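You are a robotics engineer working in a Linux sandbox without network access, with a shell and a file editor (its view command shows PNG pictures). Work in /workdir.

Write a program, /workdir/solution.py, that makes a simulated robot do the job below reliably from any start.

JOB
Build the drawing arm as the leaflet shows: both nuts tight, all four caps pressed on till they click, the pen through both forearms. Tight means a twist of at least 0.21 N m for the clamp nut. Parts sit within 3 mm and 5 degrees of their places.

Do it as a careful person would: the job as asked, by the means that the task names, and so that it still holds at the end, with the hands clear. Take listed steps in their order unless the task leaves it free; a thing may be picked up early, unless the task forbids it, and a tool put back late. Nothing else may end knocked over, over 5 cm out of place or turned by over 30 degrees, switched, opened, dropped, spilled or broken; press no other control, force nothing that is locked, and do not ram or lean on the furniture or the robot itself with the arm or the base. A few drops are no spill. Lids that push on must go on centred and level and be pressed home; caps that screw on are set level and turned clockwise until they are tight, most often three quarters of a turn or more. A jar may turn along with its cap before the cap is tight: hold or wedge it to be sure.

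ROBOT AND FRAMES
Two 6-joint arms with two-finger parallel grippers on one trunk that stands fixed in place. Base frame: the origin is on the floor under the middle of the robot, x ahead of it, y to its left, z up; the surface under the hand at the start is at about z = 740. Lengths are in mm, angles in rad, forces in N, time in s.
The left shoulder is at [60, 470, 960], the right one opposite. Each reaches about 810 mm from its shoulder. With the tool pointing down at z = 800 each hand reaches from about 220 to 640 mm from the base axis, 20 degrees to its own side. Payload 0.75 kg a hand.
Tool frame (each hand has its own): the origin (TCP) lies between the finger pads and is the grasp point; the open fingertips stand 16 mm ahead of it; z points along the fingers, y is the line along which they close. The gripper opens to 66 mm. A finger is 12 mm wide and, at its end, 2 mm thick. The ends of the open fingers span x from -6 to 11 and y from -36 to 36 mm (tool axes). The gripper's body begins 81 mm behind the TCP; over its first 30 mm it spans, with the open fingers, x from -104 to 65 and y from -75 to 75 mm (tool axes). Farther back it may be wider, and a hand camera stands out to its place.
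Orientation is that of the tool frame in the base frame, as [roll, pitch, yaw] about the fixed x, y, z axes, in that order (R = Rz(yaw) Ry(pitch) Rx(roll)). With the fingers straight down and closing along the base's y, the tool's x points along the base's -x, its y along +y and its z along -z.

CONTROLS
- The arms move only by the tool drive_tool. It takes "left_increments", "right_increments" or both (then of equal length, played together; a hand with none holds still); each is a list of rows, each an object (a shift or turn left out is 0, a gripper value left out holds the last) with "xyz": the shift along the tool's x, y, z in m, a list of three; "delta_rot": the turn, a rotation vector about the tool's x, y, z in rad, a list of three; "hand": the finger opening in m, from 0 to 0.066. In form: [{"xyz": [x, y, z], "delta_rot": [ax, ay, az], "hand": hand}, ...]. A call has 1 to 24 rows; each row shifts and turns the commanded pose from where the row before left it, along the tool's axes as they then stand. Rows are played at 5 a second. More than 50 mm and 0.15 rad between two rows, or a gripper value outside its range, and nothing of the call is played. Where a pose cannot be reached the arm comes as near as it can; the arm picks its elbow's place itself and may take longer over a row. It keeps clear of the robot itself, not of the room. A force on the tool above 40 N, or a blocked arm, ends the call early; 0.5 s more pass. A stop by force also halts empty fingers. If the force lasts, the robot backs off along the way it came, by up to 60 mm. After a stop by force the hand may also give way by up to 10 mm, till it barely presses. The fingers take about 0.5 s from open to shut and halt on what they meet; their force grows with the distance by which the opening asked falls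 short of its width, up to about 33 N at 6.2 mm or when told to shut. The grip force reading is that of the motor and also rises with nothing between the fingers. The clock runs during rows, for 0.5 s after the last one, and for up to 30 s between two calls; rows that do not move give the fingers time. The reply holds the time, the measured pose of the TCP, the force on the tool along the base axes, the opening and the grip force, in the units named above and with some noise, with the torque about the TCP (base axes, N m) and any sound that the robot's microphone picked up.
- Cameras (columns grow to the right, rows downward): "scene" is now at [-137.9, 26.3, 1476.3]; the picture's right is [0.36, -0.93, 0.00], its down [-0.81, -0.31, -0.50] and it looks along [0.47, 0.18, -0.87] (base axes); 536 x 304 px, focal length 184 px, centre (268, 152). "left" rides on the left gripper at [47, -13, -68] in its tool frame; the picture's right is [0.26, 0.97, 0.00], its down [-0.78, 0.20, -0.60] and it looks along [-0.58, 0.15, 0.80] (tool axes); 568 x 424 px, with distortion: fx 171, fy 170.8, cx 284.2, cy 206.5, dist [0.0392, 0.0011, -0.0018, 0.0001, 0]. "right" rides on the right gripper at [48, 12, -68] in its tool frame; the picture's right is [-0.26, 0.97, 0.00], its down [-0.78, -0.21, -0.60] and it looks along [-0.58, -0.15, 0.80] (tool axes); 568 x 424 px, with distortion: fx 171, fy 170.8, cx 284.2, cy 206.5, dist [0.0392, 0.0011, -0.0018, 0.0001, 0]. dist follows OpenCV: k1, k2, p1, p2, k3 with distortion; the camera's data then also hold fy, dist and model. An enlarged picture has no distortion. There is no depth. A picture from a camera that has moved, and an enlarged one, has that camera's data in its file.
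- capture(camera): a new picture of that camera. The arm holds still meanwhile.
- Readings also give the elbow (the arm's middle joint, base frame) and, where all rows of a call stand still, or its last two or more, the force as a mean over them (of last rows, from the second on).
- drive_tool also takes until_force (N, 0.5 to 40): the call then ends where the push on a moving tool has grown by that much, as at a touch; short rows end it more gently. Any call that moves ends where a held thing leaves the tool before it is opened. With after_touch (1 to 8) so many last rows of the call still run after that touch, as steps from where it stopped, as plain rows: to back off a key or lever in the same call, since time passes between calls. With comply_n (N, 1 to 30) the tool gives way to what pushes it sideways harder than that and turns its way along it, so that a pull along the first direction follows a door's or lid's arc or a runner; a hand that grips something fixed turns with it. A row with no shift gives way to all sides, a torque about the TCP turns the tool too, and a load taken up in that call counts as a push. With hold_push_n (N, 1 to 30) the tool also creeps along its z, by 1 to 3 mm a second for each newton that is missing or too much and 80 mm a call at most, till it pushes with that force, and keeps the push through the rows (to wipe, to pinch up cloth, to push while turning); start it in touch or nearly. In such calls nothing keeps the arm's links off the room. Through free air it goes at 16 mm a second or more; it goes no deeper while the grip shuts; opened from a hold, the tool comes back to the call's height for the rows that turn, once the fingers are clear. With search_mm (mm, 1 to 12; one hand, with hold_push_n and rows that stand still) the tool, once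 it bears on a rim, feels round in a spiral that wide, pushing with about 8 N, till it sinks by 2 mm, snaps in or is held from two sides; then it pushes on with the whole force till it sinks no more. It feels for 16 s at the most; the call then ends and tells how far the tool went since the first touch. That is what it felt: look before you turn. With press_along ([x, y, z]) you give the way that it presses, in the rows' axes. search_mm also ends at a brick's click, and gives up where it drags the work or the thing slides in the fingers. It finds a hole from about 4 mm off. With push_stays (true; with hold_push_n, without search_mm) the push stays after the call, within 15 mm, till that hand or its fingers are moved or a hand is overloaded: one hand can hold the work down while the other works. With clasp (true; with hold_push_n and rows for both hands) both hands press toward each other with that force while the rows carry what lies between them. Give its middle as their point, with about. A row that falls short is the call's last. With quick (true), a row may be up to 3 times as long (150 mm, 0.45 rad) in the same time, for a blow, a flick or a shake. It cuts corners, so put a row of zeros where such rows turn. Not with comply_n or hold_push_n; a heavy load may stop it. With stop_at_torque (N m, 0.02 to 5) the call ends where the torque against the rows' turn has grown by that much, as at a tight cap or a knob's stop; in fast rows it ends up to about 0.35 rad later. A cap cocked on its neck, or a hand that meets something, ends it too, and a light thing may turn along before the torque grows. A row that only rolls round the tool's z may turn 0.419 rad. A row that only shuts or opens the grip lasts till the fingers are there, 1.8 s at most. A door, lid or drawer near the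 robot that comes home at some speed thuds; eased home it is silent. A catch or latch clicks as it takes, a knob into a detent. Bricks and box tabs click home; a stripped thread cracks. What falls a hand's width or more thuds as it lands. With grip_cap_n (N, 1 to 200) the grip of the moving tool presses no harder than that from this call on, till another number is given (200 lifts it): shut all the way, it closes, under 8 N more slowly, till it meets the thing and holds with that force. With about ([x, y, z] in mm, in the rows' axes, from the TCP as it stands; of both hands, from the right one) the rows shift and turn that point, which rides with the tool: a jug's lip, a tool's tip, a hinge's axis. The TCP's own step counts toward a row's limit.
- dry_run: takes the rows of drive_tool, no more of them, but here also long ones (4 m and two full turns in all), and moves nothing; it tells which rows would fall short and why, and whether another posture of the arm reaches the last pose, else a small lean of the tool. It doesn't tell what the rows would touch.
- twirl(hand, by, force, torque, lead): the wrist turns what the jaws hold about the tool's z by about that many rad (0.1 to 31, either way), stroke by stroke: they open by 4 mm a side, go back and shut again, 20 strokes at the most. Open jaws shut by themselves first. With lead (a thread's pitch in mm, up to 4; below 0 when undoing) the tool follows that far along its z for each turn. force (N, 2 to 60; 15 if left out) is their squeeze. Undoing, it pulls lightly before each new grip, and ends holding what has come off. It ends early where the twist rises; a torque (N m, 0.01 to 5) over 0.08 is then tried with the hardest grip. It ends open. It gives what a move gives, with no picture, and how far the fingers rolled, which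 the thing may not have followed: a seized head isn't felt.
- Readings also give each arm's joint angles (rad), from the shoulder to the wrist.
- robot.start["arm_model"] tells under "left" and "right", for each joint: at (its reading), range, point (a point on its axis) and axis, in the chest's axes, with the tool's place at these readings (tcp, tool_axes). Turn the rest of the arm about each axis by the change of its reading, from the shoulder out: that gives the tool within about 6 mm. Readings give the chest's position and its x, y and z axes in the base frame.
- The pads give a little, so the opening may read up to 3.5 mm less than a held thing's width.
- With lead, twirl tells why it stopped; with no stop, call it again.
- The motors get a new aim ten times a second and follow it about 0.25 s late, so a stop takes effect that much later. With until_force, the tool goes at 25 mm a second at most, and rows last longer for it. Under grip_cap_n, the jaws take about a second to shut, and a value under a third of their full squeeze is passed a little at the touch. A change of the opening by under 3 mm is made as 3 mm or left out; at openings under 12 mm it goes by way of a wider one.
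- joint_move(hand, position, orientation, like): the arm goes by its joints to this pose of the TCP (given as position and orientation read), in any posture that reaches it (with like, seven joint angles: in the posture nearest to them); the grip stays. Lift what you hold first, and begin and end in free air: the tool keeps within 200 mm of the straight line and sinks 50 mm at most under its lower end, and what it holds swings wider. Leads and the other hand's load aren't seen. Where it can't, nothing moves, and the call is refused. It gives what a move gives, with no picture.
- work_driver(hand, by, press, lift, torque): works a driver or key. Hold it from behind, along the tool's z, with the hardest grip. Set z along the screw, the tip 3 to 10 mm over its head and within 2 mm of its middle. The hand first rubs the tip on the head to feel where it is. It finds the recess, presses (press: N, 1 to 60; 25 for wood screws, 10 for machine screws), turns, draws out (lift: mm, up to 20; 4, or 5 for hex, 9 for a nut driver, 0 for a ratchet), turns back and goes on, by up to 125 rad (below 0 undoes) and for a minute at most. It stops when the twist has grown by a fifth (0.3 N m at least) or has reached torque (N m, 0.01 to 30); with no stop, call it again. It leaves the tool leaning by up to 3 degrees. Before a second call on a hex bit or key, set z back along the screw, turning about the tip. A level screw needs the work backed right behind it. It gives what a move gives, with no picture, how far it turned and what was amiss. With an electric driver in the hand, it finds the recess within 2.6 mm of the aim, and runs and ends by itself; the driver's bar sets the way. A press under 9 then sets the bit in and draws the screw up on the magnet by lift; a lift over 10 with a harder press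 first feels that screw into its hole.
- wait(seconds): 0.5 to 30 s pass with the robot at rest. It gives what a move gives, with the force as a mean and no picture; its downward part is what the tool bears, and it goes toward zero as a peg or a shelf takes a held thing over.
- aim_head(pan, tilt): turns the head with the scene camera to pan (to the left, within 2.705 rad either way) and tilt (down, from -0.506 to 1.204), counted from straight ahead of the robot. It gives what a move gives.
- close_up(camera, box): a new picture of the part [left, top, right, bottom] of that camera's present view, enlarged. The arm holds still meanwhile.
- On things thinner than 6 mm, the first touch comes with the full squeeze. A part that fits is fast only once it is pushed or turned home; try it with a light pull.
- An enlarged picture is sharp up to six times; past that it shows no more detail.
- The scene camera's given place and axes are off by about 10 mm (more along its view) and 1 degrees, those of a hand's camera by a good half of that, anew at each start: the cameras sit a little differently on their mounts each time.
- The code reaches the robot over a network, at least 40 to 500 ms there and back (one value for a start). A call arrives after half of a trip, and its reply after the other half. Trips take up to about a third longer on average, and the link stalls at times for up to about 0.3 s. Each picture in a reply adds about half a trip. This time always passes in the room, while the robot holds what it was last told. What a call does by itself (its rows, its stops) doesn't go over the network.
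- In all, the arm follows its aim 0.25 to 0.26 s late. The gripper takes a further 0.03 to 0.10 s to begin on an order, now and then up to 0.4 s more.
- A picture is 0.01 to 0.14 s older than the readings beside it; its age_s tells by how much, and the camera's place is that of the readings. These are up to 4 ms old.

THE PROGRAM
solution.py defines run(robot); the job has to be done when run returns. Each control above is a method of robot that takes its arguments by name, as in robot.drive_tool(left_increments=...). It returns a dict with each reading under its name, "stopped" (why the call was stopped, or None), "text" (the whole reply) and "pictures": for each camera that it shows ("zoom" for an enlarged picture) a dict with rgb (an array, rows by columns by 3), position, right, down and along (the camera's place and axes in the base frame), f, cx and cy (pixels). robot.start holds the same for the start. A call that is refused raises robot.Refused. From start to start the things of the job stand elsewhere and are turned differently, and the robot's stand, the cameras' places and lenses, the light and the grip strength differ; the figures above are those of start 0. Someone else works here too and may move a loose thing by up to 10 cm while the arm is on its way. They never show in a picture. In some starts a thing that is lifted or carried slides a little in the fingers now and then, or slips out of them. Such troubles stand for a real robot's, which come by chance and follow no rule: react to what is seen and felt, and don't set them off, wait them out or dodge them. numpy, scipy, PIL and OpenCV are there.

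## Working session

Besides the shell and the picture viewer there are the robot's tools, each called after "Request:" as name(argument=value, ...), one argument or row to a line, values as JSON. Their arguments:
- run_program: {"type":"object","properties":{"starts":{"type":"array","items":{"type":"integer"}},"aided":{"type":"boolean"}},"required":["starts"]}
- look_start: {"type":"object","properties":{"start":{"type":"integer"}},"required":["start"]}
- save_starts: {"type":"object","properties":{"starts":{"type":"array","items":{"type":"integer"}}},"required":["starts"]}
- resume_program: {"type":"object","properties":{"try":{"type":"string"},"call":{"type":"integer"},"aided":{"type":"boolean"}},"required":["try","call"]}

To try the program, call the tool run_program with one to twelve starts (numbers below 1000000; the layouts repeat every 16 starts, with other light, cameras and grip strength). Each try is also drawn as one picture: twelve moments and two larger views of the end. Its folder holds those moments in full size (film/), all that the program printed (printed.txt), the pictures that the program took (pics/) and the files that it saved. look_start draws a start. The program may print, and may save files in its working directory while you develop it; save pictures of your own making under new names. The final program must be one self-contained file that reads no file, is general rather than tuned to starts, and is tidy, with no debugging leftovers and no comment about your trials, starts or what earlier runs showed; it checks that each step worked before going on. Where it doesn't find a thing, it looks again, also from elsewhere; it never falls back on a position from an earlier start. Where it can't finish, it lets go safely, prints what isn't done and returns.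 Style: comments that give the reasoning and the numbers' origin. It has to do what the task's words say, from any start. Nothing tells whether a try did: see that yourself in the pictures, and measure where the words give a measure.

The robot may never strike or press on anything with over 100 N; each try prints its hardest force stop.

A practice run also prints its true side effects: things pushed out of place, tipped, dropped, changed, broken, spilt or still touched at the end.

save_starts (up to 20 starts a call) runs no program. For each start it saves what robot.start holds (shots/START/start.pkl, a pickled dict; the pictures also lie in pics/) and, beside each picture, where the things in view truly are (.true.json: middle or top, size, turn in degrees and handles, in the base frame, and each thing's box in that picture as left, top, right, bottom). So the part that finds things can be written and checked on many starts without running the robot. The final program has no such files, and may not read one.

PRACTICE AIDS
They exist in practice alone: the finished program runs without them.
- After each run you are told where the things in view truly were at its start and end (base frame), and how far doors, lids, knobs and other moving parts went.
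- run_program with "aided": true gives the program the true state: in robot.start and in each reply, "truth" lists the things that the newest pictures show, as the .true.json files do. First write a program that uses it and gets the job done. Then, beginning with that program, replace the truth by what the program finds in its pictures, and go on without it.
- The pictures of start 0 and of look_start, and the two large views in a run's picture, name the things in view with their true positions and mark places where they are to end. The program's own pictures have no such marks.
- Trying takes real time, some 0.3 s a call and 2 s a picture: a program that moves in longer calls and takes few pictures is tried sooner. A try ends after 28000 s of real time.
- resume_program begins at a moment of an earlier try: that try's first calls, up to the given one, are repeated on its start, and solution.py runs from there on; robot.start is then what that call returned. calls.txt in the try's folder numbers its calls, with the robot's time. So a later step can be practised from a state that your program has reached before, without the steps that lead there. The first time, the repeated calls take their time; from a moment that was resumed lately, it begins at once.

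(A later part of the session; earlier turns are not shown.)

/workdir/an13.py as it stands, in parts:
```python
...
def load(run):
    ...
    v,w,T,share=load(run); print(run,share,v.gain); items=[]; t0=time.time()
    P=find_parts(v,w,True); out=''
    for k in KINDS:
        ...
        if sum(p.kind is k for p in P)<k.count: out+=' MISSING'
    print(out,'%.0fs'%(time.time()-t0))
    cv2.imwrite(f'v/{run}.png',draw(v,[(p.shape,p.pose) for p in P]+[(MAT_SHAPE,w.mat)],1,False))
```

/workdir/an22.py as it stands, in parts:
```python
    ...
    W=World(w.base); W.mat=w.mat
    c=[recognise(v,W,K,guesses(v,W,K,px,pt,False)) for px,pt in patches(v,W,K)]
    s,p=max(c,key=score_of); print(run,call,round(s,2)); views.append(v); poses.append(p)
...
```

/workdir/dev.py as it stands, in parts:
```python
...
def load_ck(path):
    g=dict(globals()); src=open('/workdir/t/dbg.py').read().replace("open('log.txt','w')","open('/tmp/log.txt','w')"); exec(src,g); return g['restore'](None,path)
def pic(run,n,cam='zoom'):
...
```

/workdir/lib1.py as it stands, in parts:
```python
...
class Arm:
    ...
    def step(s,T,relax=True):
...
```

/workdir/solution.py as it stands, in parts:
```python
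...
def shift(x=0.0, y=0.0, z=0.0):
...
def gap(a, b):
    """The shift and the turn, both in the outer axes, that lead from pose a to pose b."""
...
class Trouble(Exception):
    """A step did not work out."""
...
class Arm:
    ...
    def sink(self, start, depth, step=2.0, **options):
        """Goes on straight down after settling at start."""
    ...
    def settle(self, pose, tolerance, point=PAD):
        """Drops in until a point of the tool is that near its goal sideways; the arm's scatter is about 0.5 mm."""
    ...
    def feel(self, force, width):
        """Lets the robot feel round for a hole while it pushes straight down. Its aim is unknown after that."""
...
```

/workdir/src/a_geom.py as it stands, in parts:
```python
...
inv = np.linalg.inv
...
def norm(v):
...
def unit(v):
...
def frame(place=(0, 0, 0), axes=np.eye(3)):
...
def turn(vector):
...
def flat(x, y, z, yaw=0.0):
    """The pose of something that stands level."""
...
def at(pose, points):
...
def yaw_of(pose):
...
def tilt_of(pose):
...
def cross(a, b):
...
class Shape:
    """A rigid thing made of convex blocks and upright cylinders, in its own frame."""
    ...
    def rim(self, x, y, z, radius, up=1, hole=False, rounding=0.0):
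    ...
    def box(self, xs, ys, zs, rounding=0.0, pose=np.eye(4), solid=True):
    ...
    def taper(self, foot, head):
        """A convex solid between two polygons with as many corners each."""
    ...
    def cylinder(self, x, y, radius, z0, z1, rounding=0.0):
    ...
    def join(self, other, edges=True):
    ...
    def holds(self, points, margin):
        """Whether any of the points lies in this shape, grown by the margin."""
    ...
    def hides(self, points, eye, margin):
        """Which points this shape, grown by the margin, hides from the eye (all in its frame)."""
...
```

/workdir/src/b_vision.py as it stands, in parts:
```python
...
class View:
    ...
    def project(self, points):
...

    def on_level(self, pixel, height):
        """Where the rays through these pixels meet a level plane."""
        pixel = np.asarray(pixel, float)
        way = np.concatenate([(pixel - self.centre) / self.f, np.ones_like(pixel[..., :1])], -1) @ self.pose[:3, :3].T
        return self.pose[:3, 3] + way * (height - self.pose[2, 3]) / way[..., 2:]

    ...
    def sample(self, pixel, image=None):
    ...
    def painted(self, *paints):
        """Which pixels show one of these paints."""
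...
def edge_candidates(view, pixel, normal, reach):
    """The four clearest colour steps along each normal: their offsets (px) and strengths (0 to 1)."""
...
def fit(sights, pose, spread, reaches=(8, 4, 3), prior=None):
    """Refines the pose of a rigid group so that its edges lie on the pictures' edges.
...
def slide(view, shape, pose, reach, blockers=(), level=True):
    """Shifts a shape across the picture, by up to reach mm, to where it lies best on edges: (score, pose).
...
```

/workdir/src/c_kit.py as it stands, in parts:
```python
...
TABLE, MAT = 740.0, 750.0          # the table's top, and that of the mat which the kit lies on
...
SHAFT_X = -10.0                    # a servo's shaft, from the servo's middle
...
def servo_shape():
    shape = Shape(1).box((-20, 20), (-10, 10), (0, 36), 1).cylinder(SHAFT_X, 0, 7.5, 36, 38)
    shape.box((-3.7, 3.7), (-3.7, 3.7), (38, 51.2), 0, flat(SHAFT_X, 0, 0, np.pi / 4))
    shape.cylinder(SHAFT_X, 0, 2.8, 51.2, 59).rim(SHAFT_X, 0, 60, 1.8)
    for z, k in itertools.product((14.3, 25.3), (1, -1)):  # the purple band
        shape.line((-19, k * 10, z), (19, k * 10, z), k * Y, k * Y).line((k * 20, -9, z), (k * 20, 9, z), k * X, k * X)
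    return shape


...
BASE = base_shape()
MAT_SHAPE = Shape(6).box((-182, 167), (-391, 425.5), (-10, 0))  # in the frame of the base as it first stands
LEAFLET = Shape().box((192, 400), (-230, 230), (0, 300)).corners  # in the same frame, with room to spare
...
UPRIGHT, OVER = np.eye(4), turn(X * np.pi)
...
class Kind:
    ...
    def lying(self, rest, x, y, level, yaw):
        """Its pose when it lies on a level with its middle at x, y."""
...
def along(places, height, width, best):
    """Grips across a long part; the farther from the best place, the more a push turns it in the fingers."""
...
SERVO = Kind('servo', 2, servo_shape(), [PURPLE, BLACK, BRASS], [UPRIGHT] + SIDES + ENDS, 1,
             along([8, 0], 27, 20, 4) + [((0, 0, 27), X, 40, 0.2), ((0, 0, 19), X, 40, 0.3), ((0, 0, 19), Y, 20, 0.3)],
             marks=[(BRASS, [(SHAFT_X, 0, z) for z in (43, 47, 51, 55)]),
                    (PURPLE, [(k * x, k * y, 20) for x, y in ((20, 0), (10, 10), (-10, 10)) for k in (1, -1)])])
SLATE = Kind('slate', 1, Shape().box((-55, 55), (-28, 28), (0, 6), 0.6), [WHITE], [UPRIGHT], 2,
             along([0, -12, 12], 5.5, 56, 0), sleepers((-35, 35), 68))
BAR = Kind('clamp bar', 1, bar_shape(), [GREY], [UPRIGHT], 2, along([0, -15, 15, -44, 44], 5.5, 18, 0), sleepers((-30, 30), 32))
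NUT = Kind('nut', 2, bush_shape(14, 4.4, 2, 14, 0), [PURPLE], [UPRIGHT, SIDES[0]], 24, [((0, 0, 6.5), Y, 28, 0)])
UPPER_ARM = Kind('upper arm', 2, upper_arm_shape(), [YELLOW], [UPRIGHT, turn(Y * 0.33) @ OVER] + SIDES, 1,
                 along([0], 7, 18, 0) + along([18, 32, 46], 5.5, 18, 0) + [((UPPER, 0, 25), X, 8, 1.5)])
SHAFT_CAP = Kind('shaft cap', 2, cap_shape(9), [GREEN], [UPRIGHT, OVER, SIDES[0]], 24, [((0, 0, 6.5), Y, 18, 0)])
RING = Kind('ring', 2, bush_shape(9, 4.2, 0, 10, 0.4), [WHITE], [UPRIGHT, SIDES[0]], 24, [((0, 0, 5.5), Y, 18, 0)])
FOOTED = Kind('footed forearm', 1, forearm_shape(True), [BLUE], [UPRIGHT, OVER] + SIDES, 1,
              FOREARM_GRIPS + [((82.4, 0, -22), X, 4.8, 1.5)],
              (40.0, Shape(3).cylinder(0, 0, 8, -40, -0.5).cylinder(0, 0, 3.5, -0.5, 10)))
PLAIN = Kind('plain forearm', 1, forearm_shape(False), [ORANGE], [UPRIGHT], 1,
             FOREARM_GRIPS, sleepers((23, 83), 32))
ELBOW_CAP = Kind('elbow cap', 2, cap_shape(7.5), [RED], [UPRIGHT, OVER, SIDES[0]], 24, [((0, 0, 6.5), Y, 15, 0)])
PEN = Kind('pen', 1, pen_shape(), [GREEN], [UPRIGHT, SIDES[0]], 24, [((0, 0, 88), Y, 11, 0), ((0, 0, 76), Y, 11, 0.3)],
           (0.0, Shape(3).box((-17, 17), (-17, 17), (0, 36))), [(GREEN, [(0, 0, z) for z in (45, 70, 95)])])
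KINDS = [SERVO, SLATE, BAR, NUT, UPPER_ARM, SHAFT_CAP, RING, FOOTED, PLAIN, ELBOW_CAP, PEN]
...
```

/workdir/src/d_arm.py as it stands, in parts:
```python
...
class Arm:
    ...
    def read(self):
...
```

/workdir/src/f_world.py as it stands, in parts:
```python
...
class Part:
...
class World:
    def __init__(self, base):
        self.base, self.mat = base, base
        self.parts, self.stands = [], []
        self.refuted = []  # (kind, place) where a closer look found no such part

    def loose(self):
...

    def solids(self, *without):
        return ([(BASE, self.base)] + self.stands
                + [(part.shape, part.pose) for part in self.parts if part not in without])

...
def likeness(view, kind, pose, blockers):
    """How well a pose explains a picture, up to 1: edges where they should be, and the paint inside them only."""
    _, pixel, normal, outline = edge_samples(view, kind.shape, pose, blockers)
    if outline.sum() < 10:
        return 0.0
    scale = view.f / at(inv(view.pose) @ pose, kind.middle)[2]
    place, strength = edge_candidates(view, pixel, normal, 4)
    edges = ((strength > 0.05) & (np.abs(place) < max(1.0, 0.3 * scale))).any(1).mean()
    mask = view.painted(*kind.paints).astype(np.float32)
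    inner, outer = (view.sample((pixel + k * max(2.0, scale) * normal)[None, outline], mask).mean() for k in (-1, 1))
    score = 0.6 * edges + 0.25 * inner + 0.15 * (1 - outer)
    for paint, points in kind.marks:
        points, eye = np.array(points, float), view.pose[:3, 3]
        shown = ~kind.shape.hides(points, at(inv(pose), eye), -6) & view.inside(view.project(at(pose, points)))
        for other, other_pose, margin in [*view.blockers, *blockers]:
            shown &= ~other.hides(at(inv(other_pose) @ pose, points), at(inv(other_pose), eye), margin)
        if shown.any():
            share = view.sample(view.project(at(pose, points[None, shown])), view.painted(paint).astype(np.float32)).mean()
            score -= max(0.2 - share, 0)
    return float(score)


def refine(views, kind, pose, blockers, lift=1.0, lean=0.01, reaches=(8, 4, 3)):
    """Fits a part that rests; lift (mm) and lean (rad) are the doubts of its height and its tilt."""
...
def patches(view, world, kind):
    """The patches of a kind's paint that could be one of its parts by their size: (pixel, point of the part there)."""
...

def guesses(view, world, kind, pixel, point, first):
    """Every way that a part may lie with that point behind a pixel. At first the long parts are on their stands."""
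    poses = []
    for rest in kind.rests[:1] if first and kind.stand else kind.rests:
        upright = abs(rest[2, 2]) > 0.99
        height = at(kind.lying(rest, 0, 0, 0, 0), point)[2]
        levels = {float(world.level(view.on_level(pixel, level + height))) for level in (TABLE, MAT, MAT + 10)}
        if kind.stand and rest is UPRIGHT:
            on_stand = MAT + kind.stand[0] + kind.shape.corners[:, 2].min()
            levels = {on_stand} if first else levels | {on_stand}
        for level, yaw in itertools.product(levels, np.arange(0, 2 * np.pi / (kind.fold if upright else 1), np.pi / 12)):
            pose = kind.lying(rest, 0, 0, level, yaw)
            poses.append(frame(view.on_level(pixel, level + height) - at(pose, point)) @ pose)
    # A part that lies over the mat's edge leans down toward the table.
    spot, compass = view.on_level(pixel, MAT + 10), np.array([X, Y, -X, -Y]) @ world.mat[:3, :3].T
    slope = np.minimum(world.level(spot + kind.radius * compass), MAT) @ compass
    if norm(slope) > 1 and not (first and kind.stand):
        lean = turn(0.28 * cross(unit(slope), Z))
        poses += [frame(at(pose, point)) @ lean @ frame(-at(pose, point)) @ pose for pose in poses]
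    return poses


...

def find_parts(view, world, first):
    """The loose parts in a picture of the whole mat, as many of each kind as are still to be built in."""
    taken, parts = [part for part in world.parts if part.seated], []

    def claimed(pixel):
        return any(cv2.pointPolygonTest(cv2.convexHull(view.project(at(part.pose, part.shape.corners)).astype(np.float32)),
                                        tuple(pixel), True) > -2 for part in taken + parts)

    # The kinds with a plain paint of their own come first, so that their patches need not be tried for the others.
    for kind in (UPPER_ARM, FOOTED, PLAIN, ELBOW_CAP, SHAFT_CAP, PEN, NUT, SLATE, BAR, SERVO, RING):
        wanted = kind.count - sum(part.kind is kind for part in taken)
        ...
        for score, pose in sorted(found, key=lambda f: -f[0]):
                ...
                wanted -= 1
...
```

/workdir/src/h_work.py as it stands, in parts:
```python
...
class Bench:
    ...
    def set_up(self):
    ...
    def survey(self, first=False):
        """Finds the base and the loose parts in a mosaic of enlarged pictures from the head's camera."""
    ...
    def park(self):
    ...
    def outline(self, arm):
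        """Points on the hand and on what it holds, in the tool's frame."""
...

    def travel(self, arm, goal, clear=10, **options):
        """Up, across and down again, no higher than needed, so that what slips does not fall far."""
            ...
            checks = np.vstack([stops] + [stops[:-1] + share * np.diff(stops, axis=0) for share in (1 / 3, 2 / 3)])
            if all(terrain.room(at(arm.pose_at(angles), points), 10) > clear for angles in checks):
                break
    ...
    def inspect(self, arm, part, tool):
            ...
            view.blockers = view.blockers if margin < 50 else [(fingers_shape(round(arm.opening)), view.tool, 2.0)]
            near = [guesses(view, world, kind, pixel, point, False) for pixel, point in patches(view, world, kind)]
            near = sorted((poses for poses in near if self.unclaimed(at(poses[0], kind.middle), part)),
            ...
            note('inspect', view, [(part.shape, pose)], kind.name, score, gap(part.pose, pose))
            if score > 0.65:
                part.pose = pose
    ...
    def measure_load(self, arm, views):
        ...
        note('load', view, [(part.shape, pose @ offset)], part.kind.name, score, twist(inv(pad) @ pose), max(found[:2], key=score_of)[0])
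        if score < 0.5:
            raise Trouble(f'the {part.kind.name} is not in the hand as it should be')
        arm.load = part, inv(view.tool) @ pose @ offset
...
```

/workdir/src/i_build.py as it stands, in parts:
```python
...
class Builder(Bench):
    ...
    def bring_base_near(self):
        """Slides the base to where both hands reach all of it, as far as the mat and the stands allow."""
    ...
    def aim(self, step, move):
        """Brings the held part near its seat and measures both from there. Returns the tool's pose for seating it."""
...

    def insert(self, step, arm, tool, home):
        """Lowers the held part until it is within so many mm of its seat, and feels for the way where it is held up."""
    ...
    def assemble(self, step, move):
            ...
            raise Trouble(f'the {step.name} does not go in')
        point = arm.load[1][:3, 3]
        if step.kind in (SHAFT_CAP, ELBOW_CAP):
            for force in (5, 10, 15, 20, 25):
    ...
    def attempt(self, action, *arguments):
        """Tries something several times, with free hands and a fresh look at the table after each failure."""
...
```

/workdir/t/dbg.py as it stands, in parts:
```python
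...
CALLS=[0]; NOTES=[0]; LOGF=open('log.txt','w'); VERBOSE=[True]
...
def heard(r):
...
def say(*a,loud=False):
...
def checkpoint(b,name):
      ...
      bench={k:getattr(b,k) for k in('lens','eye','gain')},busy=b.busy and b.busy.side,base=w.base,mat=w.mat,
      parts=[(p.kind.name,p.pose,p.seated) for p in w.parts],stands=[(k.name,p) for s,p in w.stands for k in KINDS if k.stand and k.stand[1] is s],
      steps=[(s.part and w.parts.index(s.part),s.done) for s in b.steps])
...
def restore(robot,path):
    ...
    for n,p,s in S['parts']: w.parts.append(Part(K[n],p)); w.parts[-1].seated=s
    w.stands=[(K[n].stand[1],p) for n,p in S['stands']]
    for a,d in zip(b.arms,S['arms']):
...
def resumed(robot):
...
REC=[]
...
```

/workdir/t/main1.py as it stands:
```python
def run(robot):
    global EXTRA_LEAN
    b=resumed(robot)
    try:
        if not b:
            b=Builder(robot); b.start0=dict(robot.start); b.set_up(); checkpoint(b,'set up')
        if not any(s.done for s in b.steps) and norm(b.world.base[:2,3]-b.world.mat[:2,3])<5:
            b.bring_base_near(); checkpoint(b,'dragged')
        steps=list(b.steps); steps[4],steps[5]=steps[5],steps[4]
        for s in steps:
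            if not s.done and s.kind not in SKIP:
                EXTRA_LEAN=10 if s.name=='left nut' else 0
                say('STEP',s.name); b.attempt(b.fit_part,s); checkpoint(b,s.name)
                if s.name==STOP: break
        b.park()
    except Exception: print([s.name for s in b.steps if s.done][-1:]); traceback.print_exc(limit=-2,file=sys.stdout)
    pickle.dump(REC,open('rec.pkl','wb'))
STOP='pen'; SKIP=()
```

```bash
cd /workdir && python3 - <<'E'
import re
def sub(path,a,b,n=1):
    s=open(path).read(); assert s.count(a)>=1,(path,a[:60]); open(path,'w').write(s.replace(a,b) if n==0 else s.replace(a,b,n))
# servo model
sub('src/c_kit.py','''    shape = Shape(1).box((-20, 20), (-10, 10), (0, 36), 1).cylinder(SHAFT_X, 0, 7.5, 36, 38)
    shape.box((-3.7, 3.7), (-3.7, 3.7), (38, 51.2), 0, flat(SHAFT_X, 0, 0, np.pi / 4))
    shape.cylinder(SHAFT_X, 0, 2.8, 51.2, 59).rim(SHAFT_X, 0, 60, 1.8)
''','''    def square(half, z):
        return at(flat(SHAFT_X, 0, z, np.pi / 4), [(half, half, 0), (-half, half, 0), (-half, -half, 0), (half, -half, 0)])

    shape = Shape(1).box((-20, 20), (-10, 10), (0, 36), 1)
    shape.join(Shape().cylinder(SHAFT_X, 0, 7.5, 36, 38), edges=False)  # black on black
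    shape.taper(square(3.7, 38), square(3.7, 51.1)).taper(square(3.7, 51.1), square(2.85, 52))
    shape.cylinder(SHAFT_X, 0, 2.85, 52, 59).rim(SHAFT_X, 0, 60, 1.85)
''')
sub('src/c_kit.py','''along([8, 0], 27, 20, 4) + [((0, 0, 27), X, 40, 0.2), ((0, 0, 19), X, 40, 0.3), ((0, 0, 19), Y, 20, 0.3)],''',
'''along([0, 8], 20, 20, 0) + [((0, 0, 20), X, 40, 0.2), ((0, 0, 27), X, 40, 0.4), ((0, 0, 27), Y, 20, 0.4), ((8, 0, 27), Y, 20, 0.5)],''')
sub('src/b_vision.py','''    def on_level(self, pixel, height):
        """Where the rays through these pixels meet a level plane."""
        pixel = np.asarray(pixel, float)
        way = np.concatenate([(pixel - self.centre) / self.f, np.ones_like(pixel[..., :1])], -1) @ self.pose[:3, :3].T
        return''','''    def rays(self, pixel):
        pixel = np.asarray(pixel, float)
        return np.concatenate([(pixel - self.centre) / self.f, np.ones_like(pixel[..., :1])], -1) @ self.pose[:3, :3].T

    def shows(self, pixel, shape, pose):
        """Which pixels look at a shape."""
        eye = self.pose[:3, 3]
        return shape.hides(at(inv(pose), eye + 3000 * self.rays(pixel)), at(inv(pose), eye), 0)

    def on_level(self, pixel, height):
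        """Where the rays through these pixels meet a level plane."""
        way = self.rays(pixel)
        return''')
sub('src/f_world.py','''    if outline.sum() < 10:
        return 0.0
    scale = view.f / at(inv(view.pose) @ pose, kind.middle)[2]
    place, strength = edge_candidates(view, pixel, normal, 4)
    edges = ((strength > 0.05) & (np.abs(place) < max(1.0, 0.3 * scale))).any(1).mean()
    mask = view.painted(*kind.paints).astype(np.float32)
    inner, outer = (view.sample((pixel + k * max(2.0, scale) * normal)[None, outline], mask).mean() for k in (-1, 1))
''','''    scale = view.f / max(at(inv(view.pose) @ pose, kind.middle)[2], 20)
    aside = max(2.0, scale) * normal
    for shape, shape_pose, _ in [(kind.shape, pose, 0), *view.blockers]:
        outline &= ~view.shows(pixel + aside, shape, shape_pose)
    if outline.sum() < 10:
        return 0.0
    place, strength = edge_candidates(view, pixel, normal, 4)
    edges = np.average(((strength > 0.05) & (np.abs(place) < max(1.0, 0.3 * scale))).any(1), weights=1 + outline)
    mask = view.painted(*kind.paints).astype(np.float32)
    inner, outer = (view.sample((pixel + k * aside)[None, outline], mask).mean() for k in (-1, 1))
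''')
sub('src/f_world.py','''        self.parts, self.stands = [], []
''','''        self.parts = []
        self.stands = {}  # for each kind that is kept on a stand, its pose there
''')
sub('src/f_world.py','''        return ([(BASE, self.base)] + self.stands
''','''        return ([(BASE, self.base)] + [(kind.stand[1], pose) for kind, pose in self.stands.items()]
''')
sub('src/f_world.py','''    def solids(self, *without):''','''    def oddness(self, kind, pose):
        """A doubt, to be taken off its likeness, of a pose that is in a part's stand or up in the air beside it."""
        if kind not in self.stands:
            return 0.0
        stand, corners = self.stands[kind], at(pose, kind.shape.corners)
        raised = tilt_of(pose) < 0.1 and abs(pose[2, 3] - stand[2, 3]) < 3.5
        beside = norm(at(pose, kind.middle) - at(stand, kind.middle)) > (6 if kind is PEN else kind.radius / 2)
        sunk = kind.stand[1].holds(at(inv(stand) @ pose, kind.shape.edges[:, :3]), -0.5)
        return 0.08 * (beside if raised else sunk)

    def solids(self, *without):''')
sub('src/f_world.py',"        stand, corners = self.stands[kind], at(pose, kind.shape.corners)\n","        stand = self.stands[kind]\n")
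s=open('src/f_world.py').read()
i=s.index('def guesses(')
s=s[:i]+'''def guesses(view, world, kind, pixel, point):
    """Every way that a part may lie with that point behind a pixel. At first the long parts are on their stands."""
    poses, shelved = [], kind.stand and not world.parts
    for rest in kind.rests[:1] if shelved else kind.rests:
        upright = abs(rest[2, 2]) > 0.99
        height = at(kind.lying(rest, 0, 0, 0, 0), point)[2]
        levels = {float(world.level(view.on_level(pixel, level + height))) for level in (TABLE, MAT, MAT + 10)}
        if kind.stand and rest is UPRIGHT:
            on_stand = MAT + kind.stand[0] + kind.shape.corners[:, 2].min()
            levels = {on_stand} if shelved else levels | {on_stand}
        for level, yaw in itertools.product(levels, np.arange(0, 2 * np.pi / (kind.fold if upright else 1), np.pi / 12)):
            pose = kind.lying(rest, 0, 0, level, yaw)
            poses.append(frame(view.on_level(pixel, level + height) - at(pose, point)) @ pose)
    # A part that lies over the mat's edge leans down toward the table.
    spot, compass = view.on_level(pixel, MAT + 10), np.array([X, Y, -X, -Y]) @ world.mat[:3, :3].T
    slope = np.minimum(world.level(spot + kind.radius * compass), MAT) @ compass
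    if norm(slope) > 1 and not shelved:
        lean = turn(0.28 * cross(unit(slope), Z))
        poses += [frame(at(pose, point)) @ lean @ frame(-at(pose, point)) @ pose for pose in poses]
    return poses


def recognise(view, world, kind, poses, without=()):
    """The best of some guesses at a part's pose, fitted to a picture: (likeness, pose)."""
    blockers = world.blockers(at(poses[0], kind.middle), *without)
    slid = [slide(view, kind.shape, pose, 5 + 0.3 * kind.radius, blockers) for pose in poses]
    found, tried = [], []
    for _, pose in sorted(slid, key=score_of, reverse=True):
        # The best two guesses for each way of lying and each height are worth a fit.
        if sum(norm(pose[2] / [1, 1, 1, 40] - other) < 0.1 for other in tried) < 2:
            tried.append(pose[2] / [1, 1, 1, 40])
            pose = refine([view], kind, pose, blockers)
            found.append((likeness(view, kind, pose, blockers) - world.oddness(kind, pose), pose))
    score, pose = max(found, key=score_of)
    if 0.5 < score < 0.8 or score > 0.5 and np.ptp(world.level(at(pose, kind.shape.corners), 4)) > 0:
        # Over an edge, or on something else, it may lean by any angle.
        pose = refine([view], kind, pose, blockers, 3, 0.2, (12, 8, 4, 3))
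        found.append((likeness(view, kind, pose, blockers) - world.oddness(kind, pose) - 0.04, pose))
    return max(found, key=score_of)


def find_parts(view, world):
    """The loose parts in a picture of the whole mat, as many of each kind as are still to be built in."""
    seated, parts = [part for part in world.parts if part.seated], []

    def claimed(pixel, others):
        return any(cv2.pointPolygonTest(cv2.convexHull(view.project(at(part.pose, part.shape.corners)).astype(np.float32)),
                                        tuple(pixel), True) > -2 for part in others)

    def rank(found):
        return found[0] - 0.2 * sum(kind is found[1].kind and norm(place - found[1].middle) < 10 for kind, place in world.refuted)

    # Most parts have stayed where they were, and what was known of those is kept.
    known = []
    for part in world.loose():
        score, pose = recognise(view, world, part.kind, [part.pose], [part])
        if norm(at(pose, part.kind.middle) - part.middle) < 5:
            known.append((score + 0.08, part))
    sure = [found[1] for found in known if rank(found) > 0.85]
    # The kinds with a plain paint of their own come first, so that their patches need not be tried for the others.
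    for kind in (UPPER_ARM, FOOTED, PLAIN, ELBOW_CAP, SHAFT_CAP, PEN, NUT, SLATE, BAR, SERVO, RING):
        wanted = kind.count - sum(part.kind is kind for part in seated)
        found = [(score, part) for score, part in known if part.kind is kind]
        if sum(part.kind is kind for part in sure) < wanted:
            unsure = [part for part in world.loose() if part not in sure]
            fits = [recognise(view, world, kind, guesses(view, world, kind, pixel, point), unsure)
                    for pixel, point in patches(view, world, kind) if not claimed(pixel, seated + parts + sure)]
            found += [(score, Part(kind, pose)) for score, pose in fits]
        for score, part in sorted(found, key=rank, reverse=True):
            least = 0.7 if kind in (NUT, SHAFT_CAP) else 0.55  # the servos' band and the pen share their paints
            twin = claimed(view.project(part.middle), [other for other in parts if other.kind is kind or part not in sure])
            if wanted and score > least and not twin:
                part.score = score
                parts.append(part)
                wanted -= 1
    return parts
'''
open('src/f_world.py','w').write(s)
sub('src/h_work.py','''find_parts(view, world, first)
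        if first:
            world.stands = [(part.kind.stand[1], flat(*part.pose[:3, 3], yaw_of(part.pose)))
                            for part in world.parts if part.kind.stand]''','''find_parts(view, world)
        if first:
            world.stands = {part.kind: flat(*part.pose[:3, 3], yaw_of(part.pose)) for part in world.parts if part.kind.stand}''')
sub('src/h_work.py','guesses(view, world, kind, pixel, point, False)','guesses(view, world, kind, pixel, point)')
sub('t/dbg.py',"stands=[(k.name,p) for s,p in w.stands for k in KINDS if k.stand and k.stand[1] is s]","stands=[(k.name,p) for k,p in w.stands.items()]")
sub('t/dbg.py',"w.stands=[(K[n].stand[1],p) for n,p in S['stands']]","w.stands={K[n]:p for n,p in S['stands']}")
sub('an13.py','find_parts(v,w,True)','find_parts(v,w)')
sub('an22.py','px,pt,False','px,pt')
sub('an13.py',"""    print(out,'%.0fs'%(time.time()-t0))""","""    print(out,'%.0fs'%(time.time()-t0))
    w.parts=P; w.stands={p.kind:flat(*p.pose[:3,3],yaw_of(p.pose)) for p in P if p.kind.stand}; t0=time.time(); Q=find_parts(v,w); print('  again',len(Q),sum(q in P for q in Q),'%.0fs'%(time.time()-t0))""")
E
python3 an22.py | head -7; nproc; for r in 013_start15 013_start12 013_start1 013_start6 013_start14 012_start0 012_start3 012_start4 012_start9 012_start13; do OMP_NUM_THREADS=1 OPENBLAS_NUM_THREADS=1 python3 an13.py $r > /tmp/o_$r.txt 2>&1 & done; wait; cat /tmp/o_01*.txt | cut -c1-330
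```

```text
020_start7 132 0.67
020_start7 146 0.7
020_start7 93 0.7
020_start2 186 0.69
020_start2 94 0.78
020_start11 102 0.66
020_start11 178 0.7
2
012_start0 0.9156769596199525 [1.  1.1 1.1]
 #servo: 0.89 0.85 #slate: 0.87 #clamp bar: 0.95 #nut: 0.88/d76 0.83 #upper arm: 0.90 0.89 #shaft cap: 0.94 0.93 #ring: 0.87 0.80 #footed forearm: 0.89 #plain forearm: 0.97 #elbow cap: 0.87/t90vs90 0.83/t66vs90 #pen: 0.81 88s
  again 17 17 1s
012_start13 0.9069349622709306 [1.  1.1 1.2]
 #servo: 0.91 0.86 #slate: 0.81/d9 #clamp bar: 0.86 #nut: 0.88 0.78/d163 #upper arm: 0.89 0.89 #shaft cap: 0.92 0.82 #ring: 0.89 0.75/t90vs0/d155 #footed forearm: 0.90 #plain forearm: 0.96 #elbow cap: 0.94 0.66/t0vs180 #pen: 0.81 86s
  again 17 17 5s
012_start3 0.8951582157834541 [1.  1.  1.1]
 #servo: 0.82 0.63 #slate: 0.81/d9 #clamp bar: 0.91 #nut: 0.78 0.76/d99 #upper arm: 0.89 0.88 #shaft cap: 0.95 0.92 #ring: 0.95 0.73 #footed forearm: 0.89 #plain forearm: 0.96 #elbow cap: 0.94 0.85/t90vs90 #pen: 0.83/t6vs1/d5 57s
  again 17 17 30s
012_start4 0.9212193190815519 [1.1 1.1 1.2]
 #servo: 0.76 MISSING #slate: 0.94 #clamp bar: 0.91 #nut: 0.85/d76 0.83 #upper arm: 0.90 0.89 #shaft cap: 0.94 0.93 #ring: 0.92 0.87 #footed forearm: 0.91 #plain forearm: 0.97 #elbow cap: 0.94 0.94/t0vs180 #pen: 0.84/t6vs1/d5 42s
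  again 16 16 15s
012_start9 0.9164356435643565 [1.3 1.4 1.4]
 #servo: 0.85 0.62/t16vs17 #slate: 0.76 #clamp bar: 0.91 #nut: 0.85/d87 0.79 #upper arm: 0.90 0.89 #shaft cap: 0.93 0.92 #ring: 0.86 0.67 #footed forearm: 0.90 #plain forearm: 0.97 #elbow cap: 0.94/t0vs180 0.93 #pen: 0.81 77s
  again 17 17 19s
013_start1 0.9148177496038035 [1.1 1.1 1.2]
 #servo: 0.86 0.85 #slate: 0.91 #clamp bar: 0.93 #nut: 0.88/d118 0.77 #upper arm: 0.91 0.90 #shaft cap: 0.91 0.90 #ring: 0.86 0.81 #footed forearm: 0.89 #plain forearm: 0.97 #elbow cap: 0.94 0.94/t0vs180 #pen: 0.98/d20 49s
  again 17 17 2s
013_start12 0.7689934438873891 [1.4 1.5 1.6]
 #servo: 0.82 0.80 #slate: 0.84 #clamp bar: MISSING #nut: 0.88 MISSING #upper arm: 0.89 0.89 #shaft cap: 0.93 0.93 #ring: 0.93 0.87 #footed forearm: 0.91 #plain forearm: MISSING #elbow cap: 0.95 0.94 #pen: 0.67/d49 56s
  again 15 13 10s
013_start14 0.9140594059405941 [1. 1. 1.]
 #servo: 0.88 0.70/t15vs16 #slate: 0.90 #clamp bar: 0.93 #nut: 0.96/d5 0.84/t90vs0 #upper arm: 0.90 0.89 #shaft cap: 0.93 0.91 #ring: 0.94 0.88 #footed forearm: 0.91 #plain forearm: 0.97 #elbow cap: 0.95 0.95 #pen: 0.89/d8 69s
  again 17 16 15s
013_start15 0.8543151227236738 [1.2 1.3 1.3]
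 #servo: 0.84 MISSING #slate: 0.79 #clamp bar: 0.90 #nut: 0.88/d122 0.88 #upper arm: 0.89 0.89 #shaft cap: 0.95/t180vs0 0.94 #ring: 0.95 0.78/t90vs1/d100 #footed forearm: 0.90 #plain forearm: 0.97 #elbow cap: MISSING #pen: 1.00/d22 74s
  again 14 12 25s
013_start6 0.9034045922406968 [1.  1.  1.1]
 #servo: 0.90/t90vs90 0.83 #slate: 0.86 #clamp bar: 0.94 #nut: 0.82/t90vs0 0.81 #upper arm: 0.90 0.90 #shaft cap: 0.94 0.94 #ring: 0.95 0.88 #footed forearm: 0.90 #plain forearm: 0.97 #elbow cap: 0.95 0.95 #pen: 0.87/d8 60s
  again 17 16 3s
```

```bash
cd /workdir && python3 mont.py v/m.png v/012_start4.png v/013_start15.png v/013_start12.png -c 1 -s 1.0 && python3 -c "
import cv2; print(cv2.imread('/workdir/v/m.png').shape)"
```

```text
(1758, 1619, 3)
```

View /workdir/v/m.png

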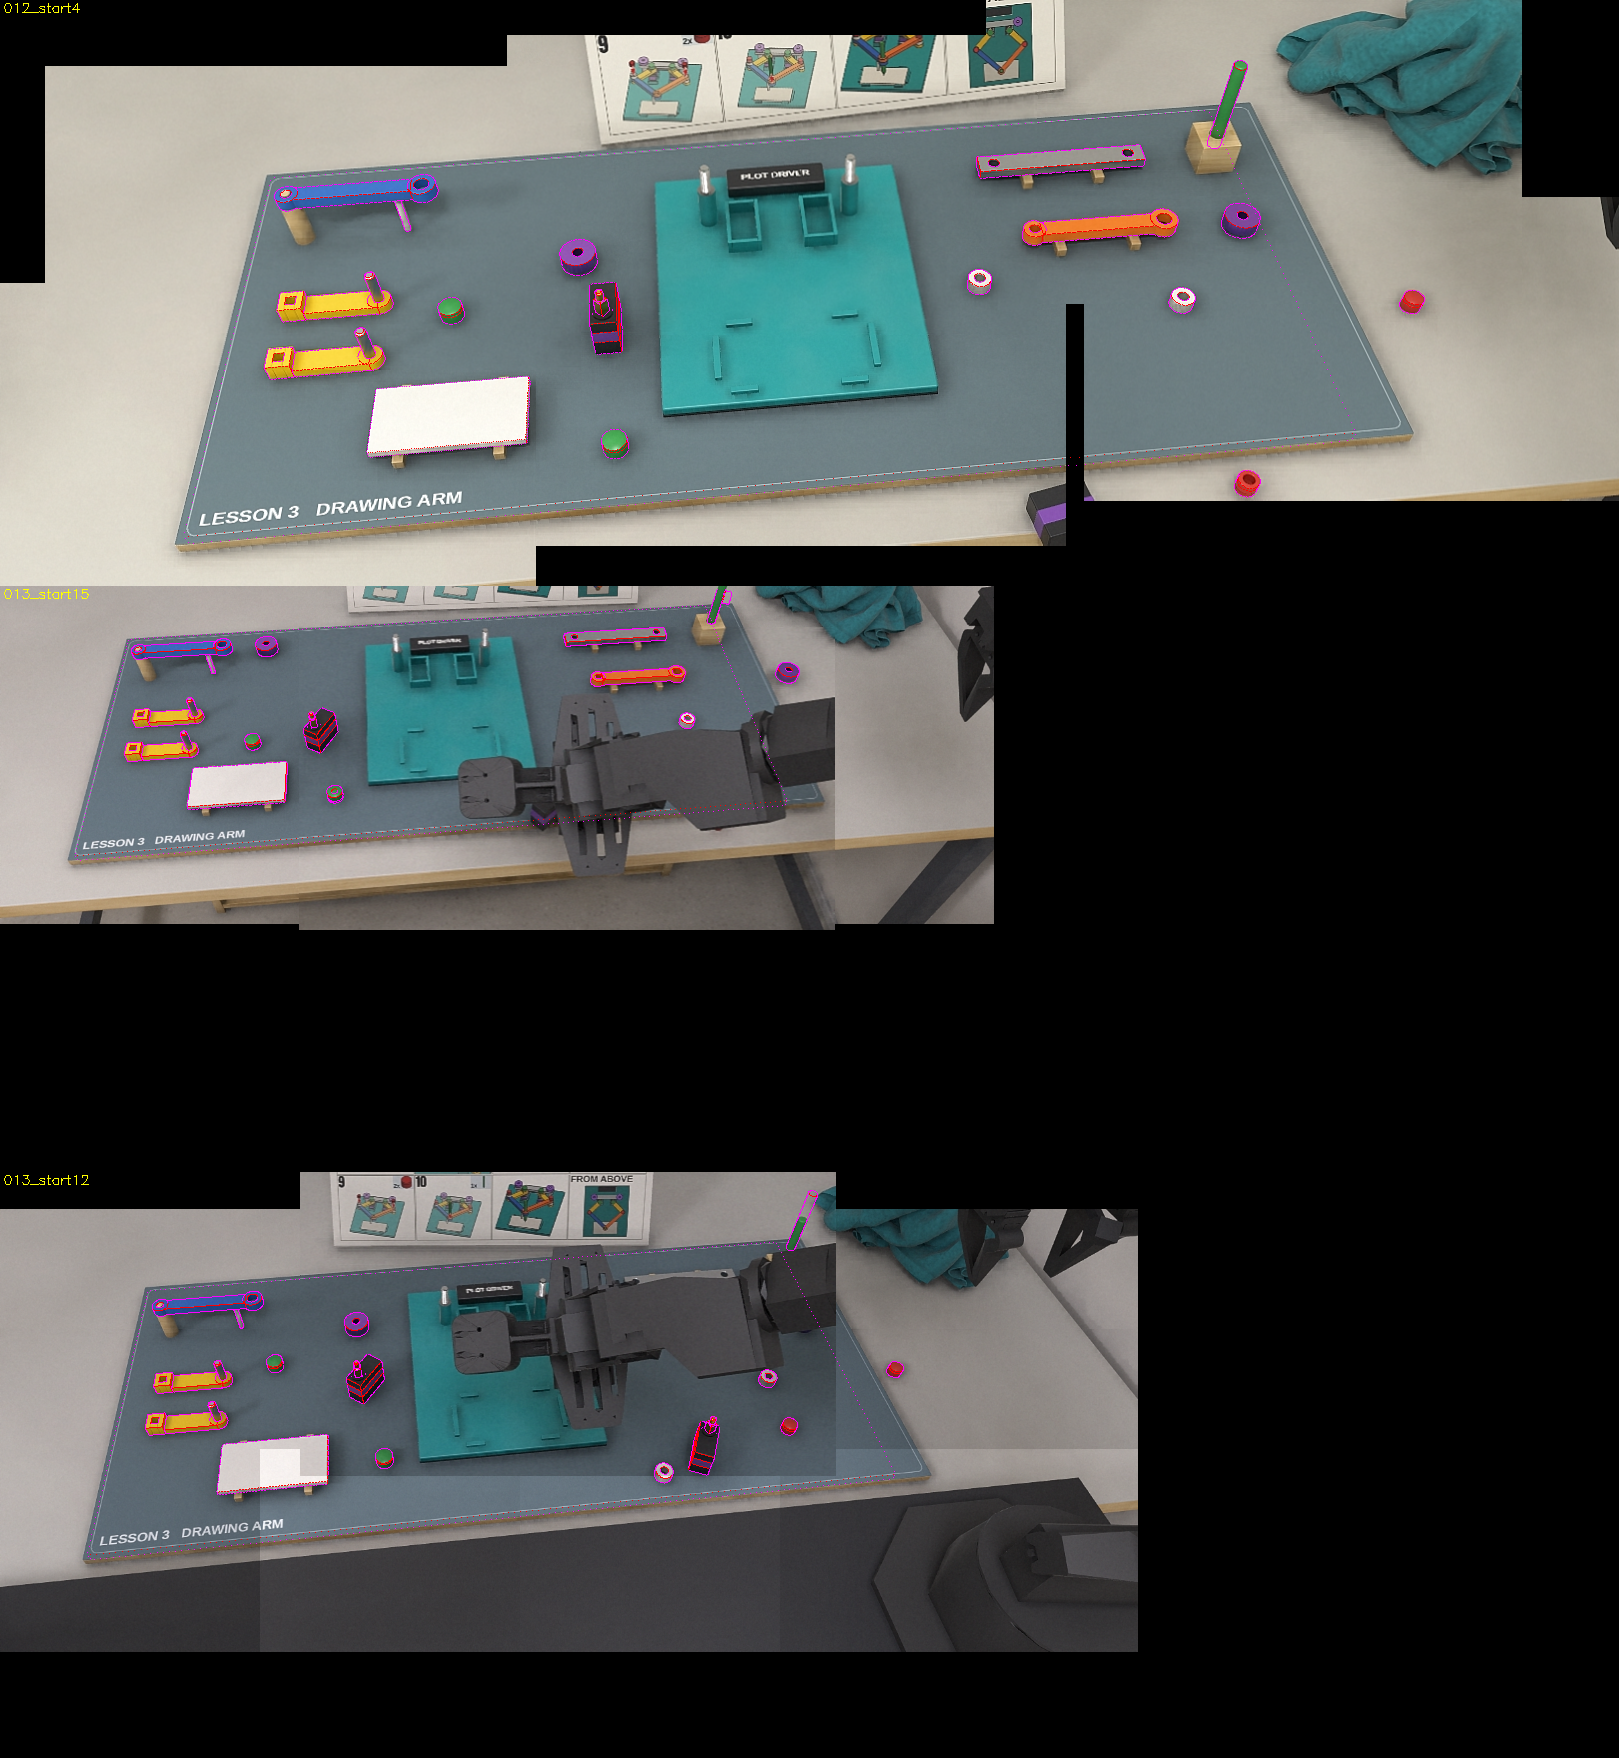

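```bash
cd /workdir && cat > an23.py <<'E'
from an13 import *
for run in ('012_start4','012_start0','013_start1','013_start6','012_start13','012_start3'):
    v,w,T,share=load(run)
    out=[]
    for name,pts,d in (('right',[(x,-420,0) for x in range(-150,120,10)],-Y),('left',[(x,420,0) for x in range(-150,120,10)],Y),('front',[(-180,y,0) for y in range(-380,380,20)],-X),('back',[(165,y,0) for y in list(range(-380,-250,10))+list(range(250,380,10))],X)):
        offs=np.arange(-45,46,.5); P=np.array(pts)[:,None]+offs[:,None]*d
        col=v.sample(v.project(at(w.mat,P))); m=np.median(col,0); g=np.abs(np.diff(cv2.GaussianBlur(m[:,0:1],(0,0),1)[:,0])); 
        k=np.argmax(m[:,0]>m[:20,0].mean()+0.5*(m[-6:,0].mean()-m[:20,0].mean())) ; k=len(offs)-1-np.argmax((m[::-1,2]-m[::-1,0])>10)
        out.append(f'{name} {np.array(pts[0])@d+offs[k]:.1f}')
    print(run,out)
E
python3 an23.py
```

```text
012_start4 ['right 430.0', 'left 429.5', 'front 186.5', 'back 170.5']
012_start0 ['right 430.0', 'left 429.5', 'front 186.0', 'back 171.0']
013_start1 ['right 430.0', 'left 430.0', 'front 186.0', 'back 172.5']
013_start6 ['right 430.0', 'left 429.5', 'front 186.0', 'back 171.0']
012_start13 ['right 428.5', 'left 431.0', 'front 187.0', 'back 170.5']
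012_start3 ['right 431.5', 'left 430.0', 'front 186.5', 'back 172.0']
```

```bash
cd /workdir && cat > ed.py <<'E'
def sub(path,a,b,n=1):
    s=open(path).read(); assert s.count(a)>=1,(path,a[:70]); open(path,'w').write(s.replace(a,b) if n==0 else s.replace(a,b,n))
def cut(path,a,b,new):
    """replace from the start of a up to the start of b (None: the end)"""
    s=open(path).read(); i=s.index(a); j=len(s) if b is None else s.index(b,i+1); open(path,'w').write(s[:i]+new+s[j:])
E
python3 - <<'E'
from ed import *
sub('src/c_kit.py','box((-182, 167), (-391, 425.5), (-10, 0))','box((-187, 172), (-430, 430), (-10, 0))')
cut('src/f_world.py','    def oddness','    def solids','''    def oddness(self, kind, pose):
        """What to take off the likeness of an unusual pose: not upright, in the part's stand, or in the air beside it."""
        odd = 0.04 * (tilt_of(pose) > 0.5)
        if kind in self.stands:
            stand = self.stands[kind]
            if tilt_of(pose) < 0.1 and abs(pose[2, 3] - stand[2, 3]) < 3.5:
                odd += 0.08 * (norm(at(pose, kind.middle) - at(stand, kind.middle)) > (6 if kind is PEN else kind.radius / 2))
            else:
                odd += 0.08 * kind.stand[1].holds(at(inv(stand) @ pose, kind.shape.edges[:, :3]), -0.5)
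        return odd

''')
sub('src/h_work.py','if score > 0.65:','if score > (0.55 if kind is SERVO else 0.65):  # black on black shows few edges')
sub('src/h_work.py','if score < 0.5:\n            raise Trouble(f\'the {part.kind.name} is not in the hand','if score < 0.45:\n            raise Trouble(f\'the {part.kind.name} is not in the hand')
cut('src/i_build.py','    def insert(','        point = arm.load[1][:3, 3]\n        if step.kind in (SHAFT_CAP','''    def insert(self, step, arm, tool, home, searches):
        """Lowers the held part until it is within so many mm of its seat, and feels for the way where it is held up."""
        point = arm.load[1][:3, 3]
        hover = shift(z=step.entry + 2.5) @ tool
        self.travel(arm, shift(z=8) @ hover, clear=3, margin=2)
        miss = arm.settle(hover, 0.6, point)
        say('hover', miss, gap(hover, arm.pose)[3:] * 57)

        def height():
            return (at(arm.pose, point) - at(tool, point))[2]

        aimed, stride = height(), 7.0
        while height() > home:
            depth = min(stride, aimed - home + 4)
            arm.sink(shift(z=aimed) @ tool, depth, step=1.5, rest=1)
            aimed -= depth
            say('sunk', at(arm.pose, point) - at(tool, point), aimed, self.link.reply[arm.side + '_contact_force'], heard(self.link.reply))
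            lagging = height() - aimed
            if height() > home and lagging > (3.0 if height() > step.entry - 1.5 else 7.0) or aimed < -8:
                if not searches:
                    return height() <= home
                arm.feel(8, 3)
                aimed, searches = height(), searches - 1
                say('searched', at(arm.pose, point) - at(tool, point))
        return True

    def assemble(self, step, move):
        arm = move.arm
        part = arm.load[0]
        for count in range(4):
            tool = self.aim(step, move)
            # The pins' chamfers guide a part in; the pockets and the slate's guides have none.
            searches = 2 if step.kind in (SERVO, SLATE) or count >= 2 else 0
            if self.insert(step, arm, tool, {NUT: 9.0, SHAFT_CAP: 6.0, ELBOW_CAP: 6.0}.get(step.kind, 1.5), searches):
                break
        else:
            raise Trouble(f'the {step.name} does not go in')
''')
sub('src/h_work.py','def travel(self, arm, goal, clear=10, **options):','def travel(self, arm, goal, clear=10, margin=10, **options):')
sub('src/h_work.py','points), 10) > clear for','points), margin) > clear for')
open('t/main1.py','w').write('''def run(robot):
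    global EXTRA_LEAN
    b=resumed(robot)
    try:
        if not b:
            b=Builder(robot); b.start0=dict(robot.start); b.set_up(); checkpoint(b,'set up')
        if not any(s.done for s in b.steps) and norm(b.world.base[:2,3]-b.world.mat[:2,3])<5:
            b.bring_base_near(); checkpoint(b,'dragged')
        EXTRA_LEAN=0
        for s in b.steps:
            if not s.done and s.kind not in SKIP:
                say('STEP',s.name)
                try: b.attempt(b.fit_part,s)
                except Trouble:
                    if s.kind not in (NUT,SLATE,BAR,SHAFT_CAP,ELBOW_CAP): raise
                    say('SKIPPED',s.name,loud=True); b.survey()
                checkpoint(b,s.name)
                if s.name==STOP: break
        b.park()
    except Exception: traceback.print_exc(limit=-2,file=sys.stdout)
    print('not done:',[s.name for s in b.steps if not s.done],'calls',CALLS[0],'cpu',round(time.process_time()))
    pickle.dump(REC,open('rec.pkl','wb'))
STOP='pen'; SKIP=()
''')
E
sed -n '/def assemble/,/def over_nut/p' src/i_build.py | head -50; python3 build.py t/dbg.py t/main1.py; python3 -m pyflakes solution.py 2>/dev/null | head
```

```text
    def assemble(self, step, move):
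        arm = move.arm
        part = arm.load[0]
        for count in range(4):
            tool = self.aim(step, move)
            # The pins' chamfers guide a part in; the pockets and the slate's guides have none.
            searches = 2 if step.kind in (SERVO, SLATE) or count >= 2 else 0
            if self.insert(step, arm, tool, {NUT: 9.0, SHAFT_CAP: 6.0, ELBOW_CAP: 6.0}.get(step.kind, 1.5), searches):
                break
        else:
            raise Trouble(f'the {step.name} does not go in')
        point = arm.load[1][:3, 3]
        if step.kind in (SHAFT_CAP, ELBOW_CAP):
            for force in (5, 10, 15, 20, 25):
                arm.nudge([arm.winding(5, point) * k / 3 for k in (1, 2, 3)], rest=2)
                say('press', force, at(arm.pose, point) - at(tool, point), self.link.reply[arm.side + '_contact_force'], heard(self.link.reply))
                say(self.link.reply['text'].split('tilt')[-1])
                if 'click' in heard(self.link.reply):
                    break
            arm.nudge([-arm.winding(force, point)], rest=1)
        self.measure_load(arm, [arm.look(at(arm.pose @ arm.load[1], part.shape.corners), 8)])
        say('seen', arm.pose[:3, 3] + arm.pose[:3, :3] @ arm.load[1][:3, 3] - self.seat(step)[:3, 3])
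        self.release(arm, move.put.opening, 30)
        part.seated, step.part, step.done = True, part, True
        if step.kind is NUT:
            self.screw(step, arm)
        view = arm.look(at(part.pose, part.shape.corners), 15)
        part.pose = refine([view], part.kind, part.pose, self.world.blockers(part.middle, part), 2, 0.03)
        note('after', view, [(part.shape, part.pose)], part.pose[:3, 3] - self.seat(step)[:3, 3], np.degrees([tilt_of(part.pose), wrap(yaw_of(part.pose) - yaw_of(self.seat(step)), 2 * np.pi / part.kind.fold)]))

    def over_nut(self, arm, nut, wrist):
```

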